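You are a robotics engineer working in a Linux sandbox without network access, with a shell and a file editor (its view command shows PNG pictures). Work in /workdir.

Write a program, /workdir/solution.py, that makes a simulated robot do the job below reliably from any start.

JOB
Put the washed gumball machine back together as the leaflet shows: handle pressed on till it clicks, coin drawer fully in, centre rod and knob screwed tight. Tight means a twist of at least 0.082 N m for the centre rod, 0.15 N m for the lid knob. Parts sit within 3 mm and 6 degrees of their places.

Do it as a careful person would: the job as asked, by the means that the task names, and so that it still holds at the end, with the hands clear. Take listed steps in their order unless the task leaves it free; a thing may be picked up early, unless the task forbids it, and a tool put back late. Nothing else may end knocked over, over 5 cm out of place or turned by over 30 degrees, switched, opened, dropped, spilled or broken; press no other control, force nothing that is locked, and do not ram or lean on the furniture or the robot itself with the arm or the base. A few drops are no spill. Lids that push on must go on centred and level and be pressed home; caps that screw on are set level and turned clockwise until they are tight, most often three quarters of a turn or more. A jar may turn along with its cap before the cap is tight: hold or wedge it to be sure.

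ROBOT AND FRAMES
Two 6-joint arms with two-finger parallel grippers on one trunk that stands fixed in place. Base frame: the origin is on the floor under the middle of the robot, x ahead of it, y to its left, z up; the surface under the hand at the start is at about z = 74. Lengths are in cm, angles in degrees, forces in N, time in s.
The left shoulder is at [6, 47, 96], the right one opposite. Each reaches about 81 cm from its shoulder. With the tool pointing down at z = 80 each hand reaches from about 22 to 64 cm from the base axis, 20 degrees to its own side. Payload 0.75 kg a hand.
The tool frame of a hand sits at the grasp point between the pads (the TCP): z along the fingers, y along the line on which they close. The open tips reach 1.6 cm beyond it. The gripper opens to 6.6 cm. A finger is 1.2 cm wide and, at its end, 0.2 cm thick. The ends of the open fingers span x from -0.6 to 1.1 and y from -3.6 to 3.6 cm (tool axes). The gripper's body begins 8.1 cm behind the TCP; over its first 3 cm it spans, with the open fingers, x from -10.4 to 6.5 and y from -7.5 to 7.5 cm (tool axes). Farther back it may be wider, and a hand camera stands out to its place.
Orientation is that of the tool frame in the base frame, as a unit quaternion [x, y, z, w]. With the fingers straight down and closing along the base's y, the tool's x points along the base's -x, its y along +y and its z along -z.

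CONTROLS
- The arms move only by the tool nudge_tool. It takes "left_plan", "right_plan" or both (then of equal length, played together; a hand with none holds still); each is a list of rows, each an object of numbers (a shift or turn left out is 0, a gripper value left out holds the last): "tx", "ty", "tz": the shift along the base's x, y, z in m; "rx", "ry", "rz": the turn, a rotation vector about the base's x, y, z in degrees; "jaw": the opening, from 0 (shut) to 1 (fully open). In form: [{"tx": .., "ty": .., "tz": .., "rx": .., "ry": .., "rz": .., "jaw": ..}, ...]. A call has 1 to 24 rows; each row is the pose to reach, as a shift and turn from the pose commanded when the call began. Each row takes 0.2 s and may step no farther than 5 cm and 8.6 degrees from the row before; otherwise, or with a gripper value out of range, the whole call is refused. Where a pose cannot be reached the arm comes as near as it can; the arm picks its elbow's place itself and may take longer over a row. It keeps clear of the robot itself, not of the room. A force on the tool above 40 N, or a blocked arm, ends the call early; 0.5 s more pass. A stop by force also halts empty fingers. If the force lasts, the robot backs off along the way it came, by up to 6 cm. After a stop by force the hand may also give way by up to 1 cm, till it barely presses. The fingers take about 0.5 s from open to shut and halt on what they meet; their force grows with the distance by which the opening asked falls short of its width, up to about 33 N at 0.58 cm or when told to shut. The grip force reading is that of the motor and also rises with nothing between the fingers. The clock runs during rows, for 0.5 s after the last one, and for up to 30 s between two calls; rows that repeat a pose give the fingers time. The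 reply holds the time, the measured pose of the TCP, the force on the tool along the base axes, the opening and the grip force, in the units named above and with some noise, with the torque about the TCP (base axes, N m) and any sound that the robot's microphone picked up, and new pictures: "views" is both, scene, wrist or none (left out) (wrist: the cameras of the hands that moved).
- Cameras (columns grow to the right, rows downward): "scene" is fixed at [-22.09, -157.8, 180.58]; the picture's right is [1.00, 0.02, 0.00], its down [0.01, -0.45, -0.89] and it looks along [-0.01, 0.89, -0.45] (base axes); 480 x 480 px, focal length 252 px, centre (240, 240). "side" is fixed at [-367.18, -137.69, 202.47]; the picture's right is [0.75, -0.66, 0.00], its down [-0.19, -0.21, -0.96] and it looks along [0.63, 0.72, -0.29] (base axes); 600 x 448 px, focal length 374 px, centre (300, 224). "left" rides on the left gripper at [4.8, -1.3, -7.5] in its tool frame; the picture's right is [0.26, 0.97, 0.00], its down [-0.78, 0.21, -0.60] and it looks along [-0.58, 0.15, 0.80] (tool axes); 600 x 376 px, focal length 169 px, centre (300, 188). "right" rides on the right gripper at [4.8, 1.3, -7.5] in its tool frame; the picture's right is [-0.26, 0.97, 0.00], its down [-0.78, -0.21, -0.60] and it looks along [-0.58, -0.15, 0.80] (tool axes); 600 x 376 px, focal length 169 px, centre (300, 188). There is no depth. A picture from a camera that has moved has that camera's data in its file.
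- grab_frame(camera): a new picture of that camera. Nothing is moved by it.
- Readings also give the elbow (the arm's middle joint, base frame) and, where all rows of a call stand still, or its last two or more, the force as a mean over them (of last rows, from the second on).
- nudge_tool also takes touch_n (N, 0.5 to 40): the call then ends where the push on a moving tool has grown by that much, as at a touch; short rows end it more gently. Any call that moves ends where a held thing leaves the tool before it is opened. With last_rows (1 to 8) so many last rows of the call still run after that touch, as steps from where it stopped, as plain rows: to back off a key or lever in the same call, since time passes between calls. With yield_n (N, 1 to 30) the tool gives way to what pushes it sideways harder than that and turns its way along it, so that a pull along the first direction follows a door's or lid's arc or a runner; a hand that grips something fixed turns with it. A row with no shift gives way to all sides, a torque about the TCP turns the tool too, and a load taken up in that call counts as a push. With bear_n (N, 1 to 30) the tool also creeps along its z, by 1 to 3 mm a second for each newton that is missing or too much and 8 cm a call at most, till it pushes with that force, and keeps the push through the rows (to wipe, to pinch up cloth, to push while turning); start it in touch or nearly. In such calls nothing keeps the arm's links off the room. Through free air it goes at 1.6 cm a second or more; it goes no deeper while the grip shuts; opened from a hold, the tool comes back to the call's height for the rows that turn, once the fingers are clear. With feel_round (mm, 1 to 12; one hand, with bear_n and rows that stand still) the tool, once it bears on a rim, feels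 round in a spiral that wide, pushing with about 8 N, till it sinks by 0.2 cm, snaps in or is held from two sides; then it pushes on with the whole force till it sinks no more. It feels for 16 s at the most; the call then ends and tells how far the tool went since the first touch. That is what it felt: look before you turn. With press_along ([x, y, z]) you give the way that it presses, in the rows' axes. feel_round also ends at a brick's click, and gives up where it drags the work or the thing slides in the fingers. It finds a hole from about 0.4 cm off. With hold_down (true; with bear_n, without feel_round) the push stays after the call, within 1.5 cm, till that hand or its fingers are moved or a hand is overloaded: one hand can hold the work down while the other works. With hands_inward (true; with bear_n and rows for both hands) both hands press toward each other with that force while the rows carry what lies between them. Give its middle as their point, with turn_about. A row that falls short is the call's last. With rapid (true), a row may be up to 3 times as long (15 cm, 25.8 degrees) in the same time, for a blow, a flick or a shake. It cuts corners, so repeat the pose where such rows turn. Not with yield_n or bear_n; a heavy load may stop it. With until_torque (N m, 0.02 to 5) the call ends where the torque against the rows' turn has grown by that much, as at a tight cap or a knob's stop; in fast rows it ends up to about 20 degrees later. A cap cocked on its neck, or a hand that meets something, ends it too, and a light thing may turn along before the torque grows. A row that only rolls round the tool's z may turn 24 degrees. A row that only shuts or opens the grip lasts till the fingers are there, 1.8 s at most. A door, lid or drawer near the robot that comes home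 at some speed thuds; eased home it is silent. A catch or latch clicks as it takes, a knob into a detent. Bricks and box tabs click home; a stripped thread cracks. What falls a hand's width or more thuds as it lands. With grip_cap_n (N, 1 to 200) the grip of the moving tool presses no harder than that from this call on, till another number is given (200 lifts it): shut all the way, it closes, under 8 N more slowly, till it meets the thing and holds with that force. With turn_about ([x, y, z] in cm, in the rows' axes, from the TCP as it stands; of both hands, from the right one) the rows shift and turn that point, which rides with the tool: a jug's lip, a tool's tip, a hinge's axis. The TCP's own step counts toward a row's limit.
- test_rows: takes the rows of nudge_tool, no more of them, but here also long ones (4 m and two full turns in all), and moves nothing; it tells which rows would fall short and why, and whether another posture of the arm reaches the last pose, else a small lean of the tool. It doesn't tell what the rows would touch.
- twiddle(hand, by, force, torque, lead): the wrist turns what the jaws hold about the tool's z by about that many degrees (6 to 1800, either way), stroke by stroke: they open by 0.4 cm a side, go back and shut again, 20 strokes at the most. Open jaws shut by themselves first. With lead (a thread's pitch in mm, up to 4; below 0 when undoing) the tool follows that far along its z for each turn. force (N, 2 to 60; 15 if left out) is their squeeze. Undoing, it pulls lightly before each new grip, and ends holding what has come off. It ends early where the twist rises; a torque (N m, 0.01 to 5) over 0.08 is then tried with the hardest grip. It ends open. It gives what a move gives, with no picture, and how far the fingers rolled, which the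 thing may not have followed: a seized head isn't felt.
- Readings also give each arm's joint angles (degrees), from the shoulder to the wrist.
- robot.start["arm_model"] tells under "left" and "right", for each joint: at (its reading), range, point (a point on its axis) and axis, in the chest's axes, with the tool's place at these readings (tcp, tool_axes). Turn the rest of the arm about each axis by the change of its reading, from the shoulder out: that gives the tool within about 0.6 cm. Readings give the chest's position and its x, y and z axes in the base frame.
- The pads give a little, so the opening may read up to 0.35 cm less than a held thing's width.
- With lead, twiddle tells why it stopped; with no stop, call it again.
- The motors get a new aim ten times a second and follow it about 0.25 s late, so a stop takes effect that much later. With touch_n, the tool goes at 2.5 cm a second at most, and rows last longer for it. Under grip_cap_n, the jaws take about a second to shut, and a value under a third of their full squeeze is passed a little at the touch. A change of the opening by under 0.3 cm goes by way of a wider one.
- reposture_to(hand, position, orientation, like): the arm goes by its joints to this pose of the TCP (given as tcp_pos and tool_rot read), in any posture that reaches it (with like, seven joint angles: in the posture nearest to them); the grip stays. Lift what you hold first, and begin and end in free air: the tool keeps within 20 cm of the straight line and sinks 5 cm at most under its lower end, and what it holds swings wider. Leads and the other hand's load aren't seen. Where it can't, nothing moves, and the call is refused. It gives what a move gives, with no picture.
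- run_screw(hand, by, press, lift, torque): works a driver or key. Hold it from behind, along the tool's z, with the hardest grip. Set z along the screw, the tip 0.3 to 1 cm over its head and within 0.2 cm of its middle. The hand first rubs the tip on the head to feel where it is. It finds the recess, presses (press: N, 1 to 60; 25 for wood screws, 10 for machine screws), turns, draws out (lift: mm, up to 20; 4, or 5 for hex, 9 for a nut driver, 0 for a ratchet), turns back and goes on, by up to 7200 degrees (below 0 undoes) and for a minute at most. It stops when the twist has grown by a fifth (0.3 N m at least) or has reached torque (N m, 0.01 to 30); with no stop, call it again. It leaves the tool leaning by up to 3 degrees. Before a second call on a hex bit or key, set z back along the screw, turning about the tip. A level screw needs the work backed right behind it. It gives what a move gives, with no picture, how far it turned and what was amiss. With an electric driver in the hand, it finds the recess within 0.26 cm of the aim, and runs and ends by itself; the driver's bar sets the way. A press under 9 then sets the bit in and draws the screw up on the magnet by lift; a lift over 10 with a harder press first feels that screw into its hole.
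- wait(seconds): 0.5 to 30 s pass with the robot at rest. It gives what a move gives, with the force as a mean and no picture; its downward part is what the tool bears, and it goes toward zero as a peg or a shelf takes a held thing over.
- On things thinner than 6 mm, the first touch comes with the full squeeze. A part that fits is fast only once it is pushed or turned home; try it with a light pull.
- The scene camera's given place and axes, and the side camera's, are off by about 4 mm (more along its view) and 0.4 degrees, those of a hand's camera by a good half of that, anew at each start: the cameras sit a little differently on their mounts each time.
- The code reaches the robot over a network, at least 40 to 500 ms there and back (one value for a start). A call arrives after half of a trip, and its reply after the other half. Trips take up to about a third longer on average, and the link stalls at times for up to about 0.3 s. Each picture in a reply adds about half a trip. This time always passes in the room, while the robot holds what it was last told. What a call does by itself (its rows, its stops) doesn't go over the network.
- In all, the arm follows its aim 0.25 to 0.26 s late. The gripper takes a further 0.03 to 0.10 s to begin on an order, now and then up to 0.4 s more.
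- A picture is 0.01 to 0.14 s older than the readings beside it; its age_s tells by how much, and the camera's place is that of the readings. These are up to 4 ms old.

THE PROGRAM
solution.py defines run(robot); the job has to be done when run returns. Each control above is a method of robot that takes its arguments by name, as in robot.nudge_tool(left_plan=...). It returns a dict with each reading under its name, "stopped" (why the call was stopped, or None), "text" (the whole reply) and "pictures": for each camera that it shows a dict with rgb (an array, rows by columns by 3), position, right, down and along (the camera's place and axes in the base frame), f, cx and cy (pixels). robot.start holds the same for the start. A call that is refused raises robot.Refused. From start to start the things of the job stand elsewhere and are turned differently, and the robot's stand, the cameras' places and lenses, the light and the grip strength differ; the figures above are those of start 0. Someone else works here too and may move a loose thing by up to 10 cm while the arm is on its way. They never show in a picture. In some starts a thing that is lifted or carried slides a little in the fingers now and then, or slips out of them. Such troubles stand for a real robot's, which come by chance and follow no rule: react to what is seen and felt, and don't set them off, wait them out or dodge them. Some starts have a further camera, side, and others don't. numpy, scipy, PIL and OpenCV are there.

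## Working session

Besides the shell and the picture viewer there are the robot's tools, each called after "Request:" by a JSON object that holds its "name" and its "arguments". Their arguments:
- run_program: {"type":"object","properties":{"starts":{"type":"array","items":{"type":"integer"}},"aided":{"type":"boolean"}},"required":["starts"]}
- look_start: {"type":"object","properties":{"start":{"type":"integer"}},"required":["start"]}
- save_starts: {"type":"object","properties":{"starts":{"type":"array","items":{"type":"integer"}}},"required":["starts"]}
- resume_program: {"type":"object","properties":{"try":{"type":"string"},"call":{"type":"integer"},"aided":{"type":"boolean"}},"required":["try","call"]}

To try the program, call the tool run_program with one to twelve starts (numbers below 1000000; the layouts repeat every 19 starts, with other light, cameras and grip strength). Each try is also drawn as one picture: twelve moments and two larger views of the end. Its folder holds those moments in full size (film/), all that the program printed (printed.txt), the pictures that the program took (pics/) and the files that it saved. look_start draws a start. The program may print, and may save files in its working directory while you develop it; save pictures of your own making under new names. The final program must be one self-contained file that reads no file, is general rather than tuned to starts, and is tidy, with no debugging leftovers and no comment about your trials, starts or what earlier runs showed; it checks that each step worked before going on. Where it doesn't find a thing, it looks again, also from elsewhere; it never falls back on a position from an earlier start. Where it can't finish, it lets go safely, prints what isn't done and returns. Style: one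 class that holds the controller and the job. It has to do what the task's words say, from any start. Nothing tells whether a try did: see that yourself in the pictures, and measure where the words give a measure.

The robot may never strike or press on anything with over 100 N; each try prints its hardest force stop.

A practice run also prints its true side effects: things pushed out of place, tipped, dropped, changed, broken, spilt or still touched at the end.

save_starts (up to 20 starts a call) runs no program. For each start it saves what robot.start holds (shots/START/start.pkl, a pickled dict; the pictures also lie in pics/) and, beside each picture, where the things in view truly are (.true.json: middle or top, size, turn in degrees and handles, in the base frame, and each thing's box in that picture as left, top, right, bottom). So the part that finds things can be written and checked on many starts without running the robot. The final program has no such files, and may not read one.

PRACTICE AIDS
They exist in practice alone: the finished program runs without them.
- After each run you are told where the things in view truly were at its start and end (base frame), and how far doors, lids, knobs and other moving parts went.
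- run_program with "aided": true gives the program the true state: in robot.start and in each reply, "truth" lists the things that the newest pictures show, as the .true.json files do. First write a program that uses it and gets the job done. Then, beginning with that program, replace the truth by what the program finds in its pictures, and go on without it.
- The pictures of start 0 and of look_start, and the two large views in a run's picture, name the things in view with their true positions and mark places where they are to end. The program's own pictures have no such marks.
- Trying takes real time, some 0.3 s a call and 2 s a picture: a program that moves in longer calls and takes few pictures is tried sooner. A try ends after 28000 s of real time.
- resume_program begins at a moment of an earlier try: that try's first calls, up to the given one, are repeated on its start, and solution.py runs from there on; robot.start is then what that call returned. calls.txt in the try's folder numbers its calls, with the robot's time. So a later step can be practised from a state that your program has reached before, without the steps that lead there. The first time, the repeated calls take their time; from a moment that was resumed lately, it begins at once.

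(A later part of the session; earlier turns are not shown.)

View /tmp/a.png

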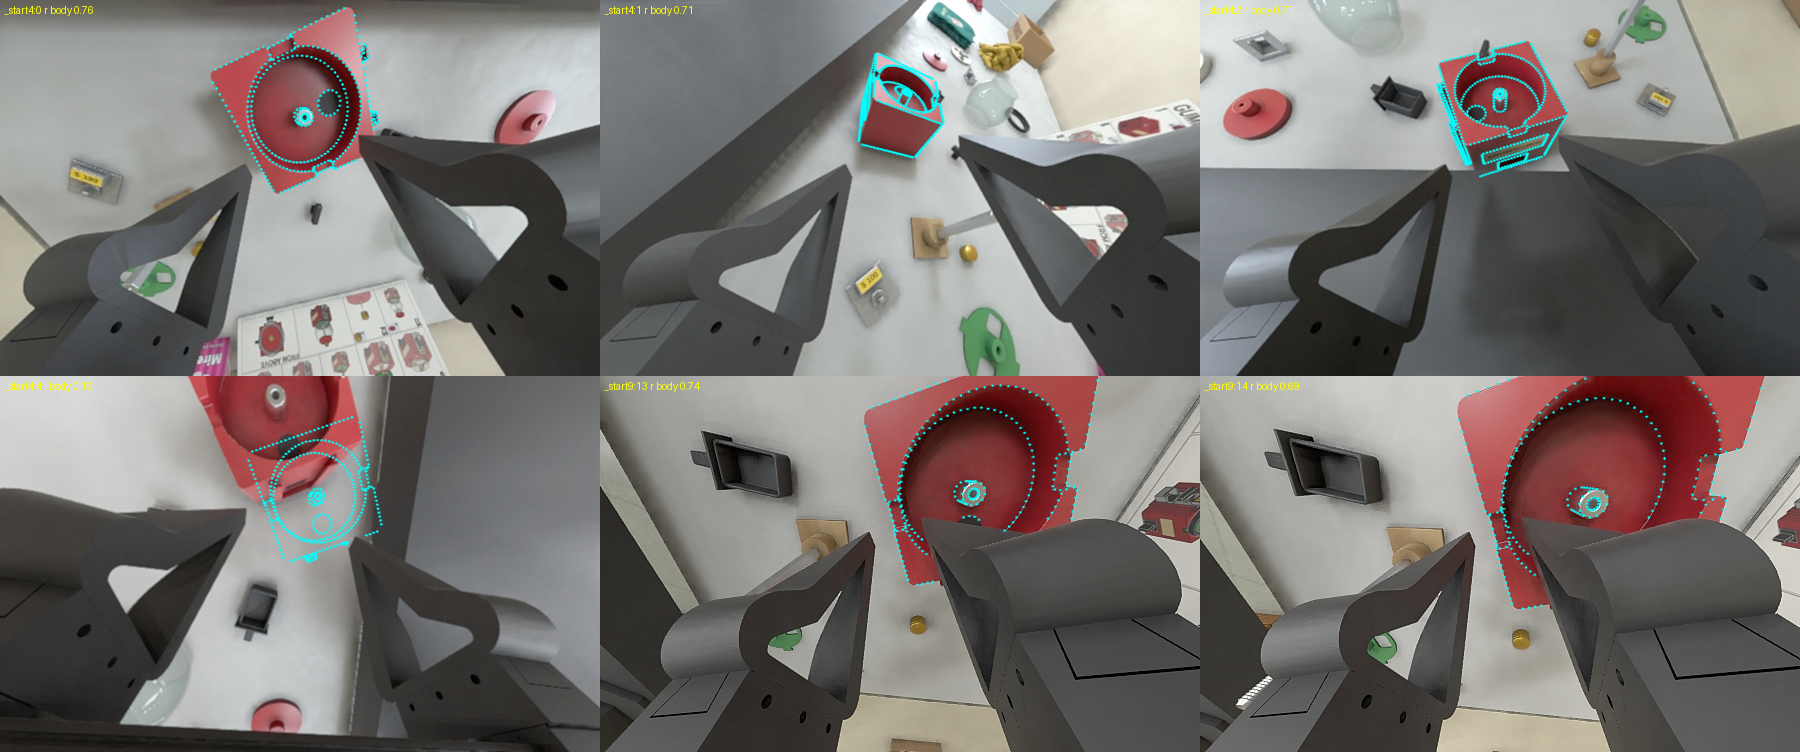

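```bash
cd /workdir; ls; wc -l src/*.py dev/*.py; cat dev/mk.sh
```

```text
dev
pics
runs
shots
solution.py
src
start0
   110 src/a_head.py
   144 src/b_shapes.py
   134 src/c_parts.py
   133 src/d_arm.py
   171 src/e_vision.py
    71 src/f_holds.py
   445 src/g_core.py
   144 src/h_planning.py
   108 src/i_handling.py
    55 src/j_fitting.py
    39 dev/base0.py
    99 dev/base1.py
    41 dev/common.py
    73 dev/devbase.py
    27 dev/fake.py
    14 dev/fr.py
    35 dev/kin.py
     8 dev/lib.py
    26 dev/logs.py
    42 dev/m_body.py
    25 dev/m_finger.py
    24 dev/m_finger2.py
    25 dev/m_globe.py
    25 dev/m_globe2.py
    21 dev/m_more.py
    47 dev/m_parts.py
   103 dev/measure.py
    22 dev/pics.py
    27 dev/plantest.py
    13 dev/pp.py
    47 dev/refit.py
    18 dev/show.py
     4 dev/sub.py
    34 dev/t_hold.py
     8 dev/truth.py
    16 dev/v_hand.py
    20 dev/x1.py
    20 dev/x2.py
    12 dev/x3.py
    46 dev/x4.py
    15 dev/x5.py
    64 dev/x6.py
    50 dev/x7.py
  2605 total
#!/bin/bash
cd /workdir; cat src/[a-y]_*.py dev/devbase.py dev/common.py dev/$1.py > solution.py; python -c "import ast;ast.parse(open('solution.py').read())"
```

```bash
cd /workdir; cat src/a_head.py src/b_shapes.py src/c_parts.py
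```

```text
"""Puts the gumball machine together, guided by part models that are fitted to the hand cameras' pictures.

Lengths are in cm and angles in degrees. A pose is a 4 x 4 matrix; most functions also take stacks of them.
"""
from itertools import product
from types import SimpleNamespace

import cv2
import numpy as np
from scipy.sparse.csgraph import dijkstra
from scipy.spatial import cKDTree
from scipy.spatial.transform import Rotation

X, Y, Z = np.eye(3)
TABLE = 74.0


# ---------------------------------------------------------------- poses

def norm(v):
    return np.linalg.norm(v, axis=-1)


def dot(a, b):
    return (a * b).sum(-1)


def unit(v):
    return v / np.maximum(norm(v), 1e-9)[..., None]


def wrap(angle, period=360):
    return (angle + period / 2) % period - period / 2


def angle_between(a, b):
    return np.degrees(np.arccos(np.clip(dot(unit(a), unit(b)), -1, 1)))


def turn(vector):
    """Rotation matrix of a rotation vector."""
    vector = np.asarray(vector, float)
    return Rotation.from_rotvec(vector.reshape(-1, 3), degrees=True).as_matrix().reshape(vector.shape + (3,))


def rotvec(p):
    return Rotation.from_matrix(p[..., :3, :3].reshape(-1, 3, 3)).as_rotvec(degrees=True).reshape(p.shape[:-2] + (3,))


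def pose(position=(0, 0, 0), rotation=np.eye(3)):
    out = np.zeros(np.broadcast_shapes(np.shape(position)[:-1], rotation.shape[:-2]) + (4, 4))
    out[..., :3, :3], out[..., :3, 3], out[..., 3, 3] = rotation, position, 1
    return out


def shift(x=0, y=0, z=0):
    return pose(np.stack(np.broadcast_arrays(x, y, z), -1))


def spin(axis, angle):
    """Turn about X, Y or Z."""
    a, k = np.radians(angle), int(axis.argmax())
    i, j = (k + 1) % 3, (k + 2) % 3
    out = np.zeros(np.shape(a) + (4, 4))
    out[..., k, k] = out[..., 3, 3] = 1
    out[..., i, i] = out[..., j, j] = np.cos(a)
    out[..., j, i], out[..., i, j] = np.sin(a), -np.sin(a)
    return out


def inverse(p):
    back = np.swapaxes(p[..., :3, :3], -1, -2)
    return pose(-(back @ p[..., :3, 3:])[..., 0], back)


def carry(p, points):
    """Points (or one point) of a frame, as they lie when the frame has pose p."""
    points = np.asarray(points, float)
    return points @ np.swapaxes(p[..., :3, :3], -1, -2) + (p[..., :3, 3] if points.ndim == 1 or p.ndim == 2 else p[..., None, :3, 3])


def moved(p, step):
    """The pose after a step (three shifts, three turns) in its own axes."""
    return p @ pose(step[..., :3], turn(step[..., 3:]))


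def step_between(a, b):
    d = inverse(a) @ b
    return np.concatenate([d[..., :3, 3], rotvec(d)], -1)


def spread(*sigmas):
    """Covariance of a step; two values stand for all shifts and all turns."""
    return np.diag(np.repeat(sigmas, 6 // len(sigmas)) ** 2.0)


def seen_from(p, covariance):
    """Covariance of a frame's step, as the step of the frame that has pose p in it."""
    back, lever = p[:3, :3].T, np.cross(p[:3, 3], np.eye(3))
    m = np.block([[back, np.radians(back @ lever)], [np.zeros((3, 3)), back]])
    return m @ covariance @ m.T


def heading(p):
    return np.degrees(np.arctan2(p[..., 1, 0] - p[..., 0, 1], p[..., 0, 0] + p[..., 1, 1]))


def grid(*axes):
    """All combinations of the values, as one flat array for each axis."""
    return [a.ravel() for a in np.meshgrid(*axes, indexing='ij')]

# ---------------------------------------------------------------- shapes
# A shape is a pair: triangles that hide what lies behind them, and edge segments that show in a picture.
# A segment is a row of: start, end, the two face normals beside it, and its rounding.
# A rounding below zero marks the outline of a turned surface, whose place depends on the view;
# such a row holds the surface's normal, its axis and the radii at both ends.

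NO_FACES, NO_EDGES = np.zeros((0, 3, 3)), np.zeros((0, 15))
SOFT = 0.12  # an edge this round shows only where it borders the shape


def segment(a, b, n1=(0, 0, 0), n2=None, rounding=0.0, radii=(0, 0)):
    return np.r_[a, b, n1, n1 if n2 is None else n2, rounding, radii]


def join(*shapes):
    return (np.concatenate([s[0] for s in shapes]).reshape(-1, 3, 3), np.concatenate([s[1] for s in shapes]))


def placed(p, shape):
    s = shape[1].copy()
    s[:, 0:3], s[:, 3:6] = carry(p, s[:, 0:3]), carry(p, s[:, 3:6])
    s[:, 6:9], s[:, 9:12] = s[:, 6:9] @ p[:3, :3].T, s[:, 9:12] @ p[:3, :3].T
    return carry(p, shape[0]), s


def plain(shape):
    """The shape without its edges."""
    return shape[0], NO_EDGES


def wire(shape):
    """The shape's edges alone."""
    return NO_FACES, shape[1]


def lines(points, normal=(0, 0, 0), closed=False):
    points = list(points) + list(points[:1] if closed else [])
    return NO_FACES, np.array([segment(a, b, normal) for a, b in zip(points, points[1:])])


def arc(radius, z, start=0, end=360, centre=(0, 0), pieces=24):
    a = np.radians(np.linspace(start, end, pieces + 1))
    r = radius / np.cos((a[1] - a[0]) / 2)
    return np.c_[centre[0] + r * np.cos(a), centre[1] + r * np.sin(a), np.full(len(a), z)]


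def prism(corners, z0, z1, side=0.0, top=0.0, foot=0.0):
    """Upright prism over a convex, anticlockwise outline; side, top and foot round its edges."""
    low, high = (np.c_[np.array(corners, float), np.full(len(corners), z)] for z in (z0, z1))
    ahead = unit(np.roll(low, -1, 0) - low)
    out = np.cross(ahead, Z)
    faces, edges = [], []
    for i in range(len(low)):
        j = (i + 1) % len(low)
        faces += [(low[i], low[j], high[j]), (low[i], high[j], high[i])]
        if 0 < i < len(low) - 1:
            faces += [(high[0], high[i], high[j]), (low[0], low[j], low[i])]
        inset = side * (out[i] + out[i - 1]) / (1 + out[i] @ out[i - 1])
        edges.append(segment(low[i] - inset + Z * foot, high[i] - inset - Z * top, out[i], out[i - 1], side))
        for ring, up, r in ((high, Z, top), (low, -Z, foot)):
            inset = r * (out[i] + up)
            edges.append(segment(ring[i] - inset + side * ahead[i], ring[j] - inset - side * ahead[i], out[i], up, r))
    return np.array(faces), np.array(edges)


def box(x0, x1, y0, y1, z0, z1, **rounding):
    return prism([(x0, y0), (x1, y0), (x1, y1), (x0, y1)], z0, z1, **rounding)


def lathe(profile, sides=20, crease=25):
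    """Turned shape about z. The profile (radius, height) runs up the outside and down the inside."""
    profile = np.array(profile, float)
    along = unit(np.diff(profile, axis=0))
    normals = np.c_[along[:, 1], -along[:, 0]]
    a = np.linspace(0, 2 * np.pi, sides + 1)
    rings = [np.c_[r * np.cos(a), r * np.sin(a), np.full(sides + 1, z)] for r, z in profile]
    faces, edges = [], []
    for k, n in enumerate(normals):
        p, q = rings[k], rings[k + 1]
        faces += [np.stack([p[:-1], p[1:], q[1:]], 1), np.stack([p[:-1], q[1:], q[:-1]], 1)]
        if n[0] > 0.3:
            edges += [segment(p[0], q[0], (n[0], 0, n[1]), Z, r, profile[k:k + 2, 0]) for r in (-1, -2)]
    for k, (r, z) in enumerate(profile):
        before, after = normals[max(k - 1, 0)], normals[min(k, len(normals) - 1)]
        soft = SOFT * (0 < k < len(normals) and before @ after > np.cos(np.radians(crease)))
        inset = soft * unit(before + after)
        ring = arc(r - inset[0], z - inset[1], pieces=12 if r < 0.95 else 20 if r < 2.5 else 40)
        for p, q in zip(ring, ring[1:]) if r > 0 else ():
            out = unit((p + q) * (1, 1, 0))
            edges.append(segment(p, q, out * before[0] + Z * before[1], out * after[0] + Z * after[1], soft))
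    return np.concatenate(faces), np.array(edges)


def sampled(shape, spacing, contrast=3.0):
    """Model of a shape: its triangles, points along its edges, and the contrast at which an edge counts half."""
    faces, s = shape
    length = norm(s[:, 3:6] - s[:, 0:3])
    count = np.maximum(1, np.round(length / spacing)).astype(int) if np.isscalar(spacing) else spacing
    part = np.concatenate([(np.arange(n) + 0.5) / n for n in count])[:, None]
    s = np.repeat(s, count, 0)
    faces = faces[norm(np.cross(faces[:, 1] - faces[:, 0], faces[:, 2] - faces[:, 0])) > 1e-6]
    return dict(faces=faces, point=s[:, 0:3] + part * (s[:, 3:6] - s[:, 0:3]), along=unit(s[:, 3:6] - s[:, 0:3]),
                n1=s[:, 6:9], n2=s[:, 9:12], rounding=s[:, 12], count=count, spacing=np.repeat(length / count, count),
                radius=s[:, 13] + part[:, 0] * (s[:, 14] - s[:, 13]), contrast=contrast)


def outline(model, eye):
    """Edge points as seen from eye: place, direction, which way is outward and whether they face it."""
    p, t, n1, n2, r = (model[k] for k in ('point', 'along', 'n1', 'n2', 'rounding'))
    sight = eye - p
    front1, front2 = ((n * sight).sum(1) + 1e-9 > np.maximum(r, 0) for n in (n1, n2))
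    border, facing = front1 != front2, front1 | front2
    graze = unit(np.cross(t, sight))
    graze *= np.sign((graze * (n1 + n2)).sum(1))[:, None]
    out = np.where(border[:, None], graze, unit(n1 + n2))
    p, t = p + np.maximum(r, 0)[:, None] * out, t.copy()
    facing &= border | (r < SOFT)
    turned = r < 0
    if turned.any():
        axis, radial, radius = n2[turned], unit(n1[turned] - n2[turned] * dot(n1, n2)[turned, None]), model['radius'][turned]
        centre = p[turned] - radial * radius[:, None]
        rise, slope = dot(eye - centre, axis), dot(n1, n2)[turned]
        toward = eye - centre - axis * rise[:, None]
        cosine = (radius - rise * slope / np.sqrt(1 - slope ** 2)) / np.maximum(norm(toward), 1e-6)
        a = ((2 * r[turned] + 3) * np.arccos(np.clip(cosine, -1, 1)))[:, None]
        side = unit(toward) * np.cos(a) + np.cross(axis, unit(toward)) * np.sin(a)
        p[turned] = centre + side * radius[:, None]
        t[turned] = side * dot(t[turned], radial)[:, None] + axis * dot(t[turned], axis)[:, None]
        out[turned] = side * np.sqrt(1 - slope ** 2)[:, None] + axis * slope[:, None]
        facing[turned] = np.abs(cosine) < 0.99
    return p, t, out, facing


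def hidden(points, faces, slack):
    """Which points lie behind a triangle; both are in the camera's frame."""
    a, b, c = faces[:, 0], faces[:, 1], faces[:, 2]
    volume = (a * np.cross(b, c)).sum(1)
    a, b, c, volume = (v[volume < 0] for v in (a, b, c, volume))
    rays = unit(points).astype(np.float32)
    u, v, w = (rays @ np.cross(p, q).T.astype(np.float32) for p, q in ((a, b), (b, c), (c, a)))
    limit = (norm(points) - slack).astype(np.float32)[:, None]
    return ((u <= 0) & (v <= 0) & (w <= 0) & ((u + v + w) * limit < volume.astype(np.float32))).any(1)



# ---------------------------------------------------------------- the parts
# Each part's frame lies under its middle as it stands on the table. The body's front is its -y side.

def rectangle(x0, x1, y0, y1, z=0.0, normal=(0, 0, 0)):
    return lines([(x0, y0, z), (x1, y0, z), (x1, y1, z), (x0, y1, z)], normal, closed=True)


def mirrored(x0, x1, *rest, **rounding):
    return join(box(x0, x1, *rest, **rounding), box(-x1, -x0, *rest, **rounding))


def body_shape():
    half, bore, floor, notch = 5.5, 4.8, 6.2, 0.95
    start = np.degrees(np.arcsin(notch / bore))
    rim = arc(bore, 9, start, 180 - start, pieces=12)
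    inner = rim[:, :2]
    outer = inner * half / np.abs(inner).max(1)[:, None]
    outer[[0, 3, 9, 12]] = (half, notch), (half, half), (-half, half), (-half, notch)
    cut = [(x, y, z) for x in (inner[0, 0], half) for y, z in ((-notch, 9), (-notch, 8.2), (notch, 8.2), (notch, 9))]
    wall = join(*[plain(prism([inner[i], outer[i], outer[i + 1], inner[i + 1]], floor, 9)) for i in range(12)],
                plain(box(bore, half, -notch, notch, floor, 8.2)), lines(rim), lines(cut[:4]), lines(cut[4:]),
                lines([cut[3], cut[7], (half, 5.1, 9)]), lines([cut[0], cut[4], (half, -5.1, 9)]),
                lines([(-5.1, half, 9), (5.1, half, 9)]))
    sides = box(-half, half, -half, half, 0, 9, side=0.44)[1][np.arange(12) % 3 != 1]
    front, flank = spin(X, 90), spin(Z, 90) @ spin(X, 90)
    return join(plain(box(-half, half, -half, half, 0, floor)), wall, placed(spin(Z, 180), wall), (NO_FACES, sides),
                lines(arc(bore - 0.02, floor)), lines(arc(1.12, floor + 0.02, centre=(0, -3), pieces=16)),
                lathe([(0.71, floor), (0.71, 8.2), (0.31, 8.2), (0.31, 8.19)], 10),
                placed(flank, join(rectangle(-4.02, 4.02, 3.84, 6.43, half, Z), rectangle(-2.1, 2.1, 0.6, 2.9, half, Z))),
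                placed(front, rectangle(-1.3, 1.3, 1.18, 3.38, half, Z)),
                mirrored(2.6, 3.11, -6, -half, 0, 8.5), mirrored(2.1, 3.11, -6.3, -6, 0, 8.5),
                box(-2.6, 2.6, -6.3, -half, 0, 0.5))


def drawer_shape():
    return join(box(-4.05, 1.68, -1.98, 1.98, 0, 2.19, side=0.25), box(1.68, 1.94, -2.4, 2.4, 0, 2.7),
                box(1.94, 4.05, -0.56, 0.56, 0.75, 2.17, side=0.1, top=0.1, foot=0.1), rectangle(-3.8, 1.42, -1.72, 1.72, 2.19))


def chute_shape():
    frame = join(mirrored(1.28, 2.5, 1.12, 1.5, 0, 3.4), box(-2.5, 2.5, 1.12, 1.5, 0, 0.73),
                 box(-2.5, 2.5, 1.12, 1.5, 2.88, 3.4), box(-1.27, 1.27, -1.5, 1.12, 0.17, 0.4))
    window = join(*[placed(spin(X, 90), rectangle(-1.28, 1.28, 0.73, 2.88, -y)) for y in (1.12, 1.5)])
    return join(plain(frame), wire(box(-2.5, 2.5, 1.12, 1.5, 0, 3.4)), window,
                mirrored(1.27, 1.55, -1.5, 1.12, 0.17, 2.16), box(-1.27, 1.27, -1.5, -1.2, 0.17, 1.38))


def plate_shape():
    shaft = join(lathe([(0.9, 0.39), (0.9, 0.7), (0, 0.7)]), box(-0.3, 0.3, -0.3, 0.3, 0.7, 1.6, top=0.08))
    return join(box(-2.5, 2.5, -2.39, 2.39, 0, 0.39), box(-1.5, 1.5, 1, 2.33, 0.39, 1.68, side=0.06, top=0.06),
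                rectangle(-1.42, 1.42, 1.08, 2.3, 1.69), placed(shift(0, -0.91), shaft))


def handle_shape():
    return join(box(-1.9, 1.9, -0.54, 0.54, 1.12, 2.39, side=0.25, top=0.25, foot=0.25),
                box(-0.7, 0.7, -0.7, 0.7, 0, 1.06))


def wheel_shape():
    holes = [placed(spin(Z, a), lines(arc(1.1, 1, centre=(3, 0), pieces=14))) for a in (0, 120, 240)]
    return join(lathe([(4.6, 0), (4.6, 1), (1.39, 1), (1.39, 1.98), (0.83, 1.98), (0.83, 0)]), *holes)


def baffle_shape():
    half = join(box(4.55, 5.4, -0.85, 0.85, 0, 0.29), rectangle(-1.39, 1.39, 1.62, 3.89, 0.29))
    return join(lathe([(4.6, 0), (4.6, 0.29), (1.13, 0.29), (1.13, 1.5), (0.5, 1.5), (0.5, 0)]),
                half, placed(spin(Z, 180), half))


def rod_shape():
    return join(lathe([(0.3, 0), (0.3, 2.1)], 8), prism(carry(spin(Z, np.arange(30, 360, 60)), X * 0.7)[:, :2], 2.1, 11.45),
                lathe([(0.3, 11.45), (0.3, 13.9), (0, 14)], 8))


def rest_shape():
    return join(box(-3, 3, -3, 3, 0, 0.5), lathe([(1.59, 0.5), (1.59, 3), (0, 3)]))


def ring_shape():
    return lathe([(4.7, 0), (4.7, 0.3), (5.5, 0.3), (5.5, 1.6), (4.95, 1.6), (4.95, 0.9), (4.2, 0.9), (4.2, 0.27)], 32)


def globe_shape():
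    outer = np.array([(4.8, 0), (4.8, 1.07), (5.56, 2), (6.11, 3.2), (6.34, 4.4), (6.23, 5.6), (5.88, 6.8), (5.02, 7.9),
                      (3.99, 9.25), (3.99, 10)])
    inner = outer - (0.29, 0)
    shell, lining = lathe(np.r_[inner[:1], outer, inner[::-1], outer[:1]], crease=179)[1], lathe(inner)[1]
    return NO_FACES, np.r_[shell[shell[:, 12] != 0], lining[lining[:, 12] < 0]]


def lid_shape():
    return lathe([(4.55, 0), (4.55, 0.89), (1.32, 1.23), (1.32, 2.31), (0.39, 2.31), (0.39, 1)])


def knob_shape():
    return lathe([(1.28, 0), (1.28, 1.38), (0.85, 1.7), (0, 1.8)])


def solid(x, y, z, rounded=False):
    """Upright block, or cylinder, between the given bounds; the hands keep clear of these."""
    low, high = np.transpose([(-v, v) if np.isscalar(v) else v for v in (x, y, z)]).astype(float)
    return SimpleNamespace(middle=(low + high) / 2, half=(high - low) / 2, radius=rounded * (high[0] - low[0]) / 2)


def disc(radius, z0, z1):
    return solid(radius, radius, (z0, z1), rounded=True)


def part(title, shape, spacing, solids, seat=None, period=360, contrast=3.0):
    """Seat is the part's pose in the finished machine, period the turn after which it looks the same (0: round)."""
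    return SimpleNamespace(title=title, shape=shape, spacing=spacing, model=sampled(shape, spacing, contrast),
                           solids=solids, seat=seat, period=period, reach=norm(shape[1][:, :2]).max())


PARTS = dict(
    body=part('body', body_shape(), 0.4, [solid(5.5, 5.5, (0, 9)), solid(3.1, (-6.3, -5.5), (0, 8.5))], np.eye(4)),
    drawer=part('coin drawer', drawer_shape(), 0.2, [solid((-4.05, 1.94), 2.4, (0, 2.7)), solid((1.94, 4.05), 0.6, (0, 2.2))],
                shift(3.84, 0, 0.6)),
    chute=part('chute', chute_shape(), 0.2, [solid(2.5, (1.1, 1.5), (0, 3.4)), solid(1.55, 1.5, (0, 2.2))],
               shift(0, -7.06, 0.5)),
    plate=part('coin plate', plate_shape(), 0.2, [solid(2.5, 2.4, (0, 0.4)), solid(1.5, (-1.3, 2.4), (0, 1.7))],
               shift(0, -5.555, 6.29) @ spin(X, 90)),
    handle=part('handle', handle_shape(), 0.12, [solid(1.9, 0.7, (0, 2.4))], shift(0, -6.255, 5.38) @ spin(X, 90), 180),
    wheel=part('dispensing wheel', wheel_shape(), 0.35, [disc(4.6, 0, 1), disc(1.4, 0, 2)], shift(z=6.2), 120),
    baffle=part('baffle plate', baffle_shape(), 0.35, [disc(4.6, 0, 0.3), solid(5.4, 0.85, (0, 0.3)), disc(1.15, 0, 1.5)],
                shift(z=8.2), 180),
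    rod=part('centre rod', rod_shape(), 0.25, [disc(0.7, 0, 14)], shift(z=7.6), 60),
    ring=part('globe ring', ring_shape(), 0.4, [disc(5.5, 0, 1.6)], shift(z=8.6), 0),
    globe=part('globe', globe_shape(), 0.4, [disc(4.8, 0, 1), disc(6.4, 1, 8), disc(4.4, 8, 10)], shift(z=9.5), 0, 1.3),
    lid=part('lid', lid_shape(), 0.35, [disc(4.55, 0, 1.2), disc(1.32, 0, 2.3)], shift(z=18.7), 0),
    knob=part('lid knob', knob_shape(), 0.15, [disc(1.3, 0, 1.8)], shift(z=21.0), 0),
    rest=part('rod rest', rest_shape(), 0.3, [solid(3, 3, (0, 0.5)), disc(1.6, 0, 3)], period=90))
```

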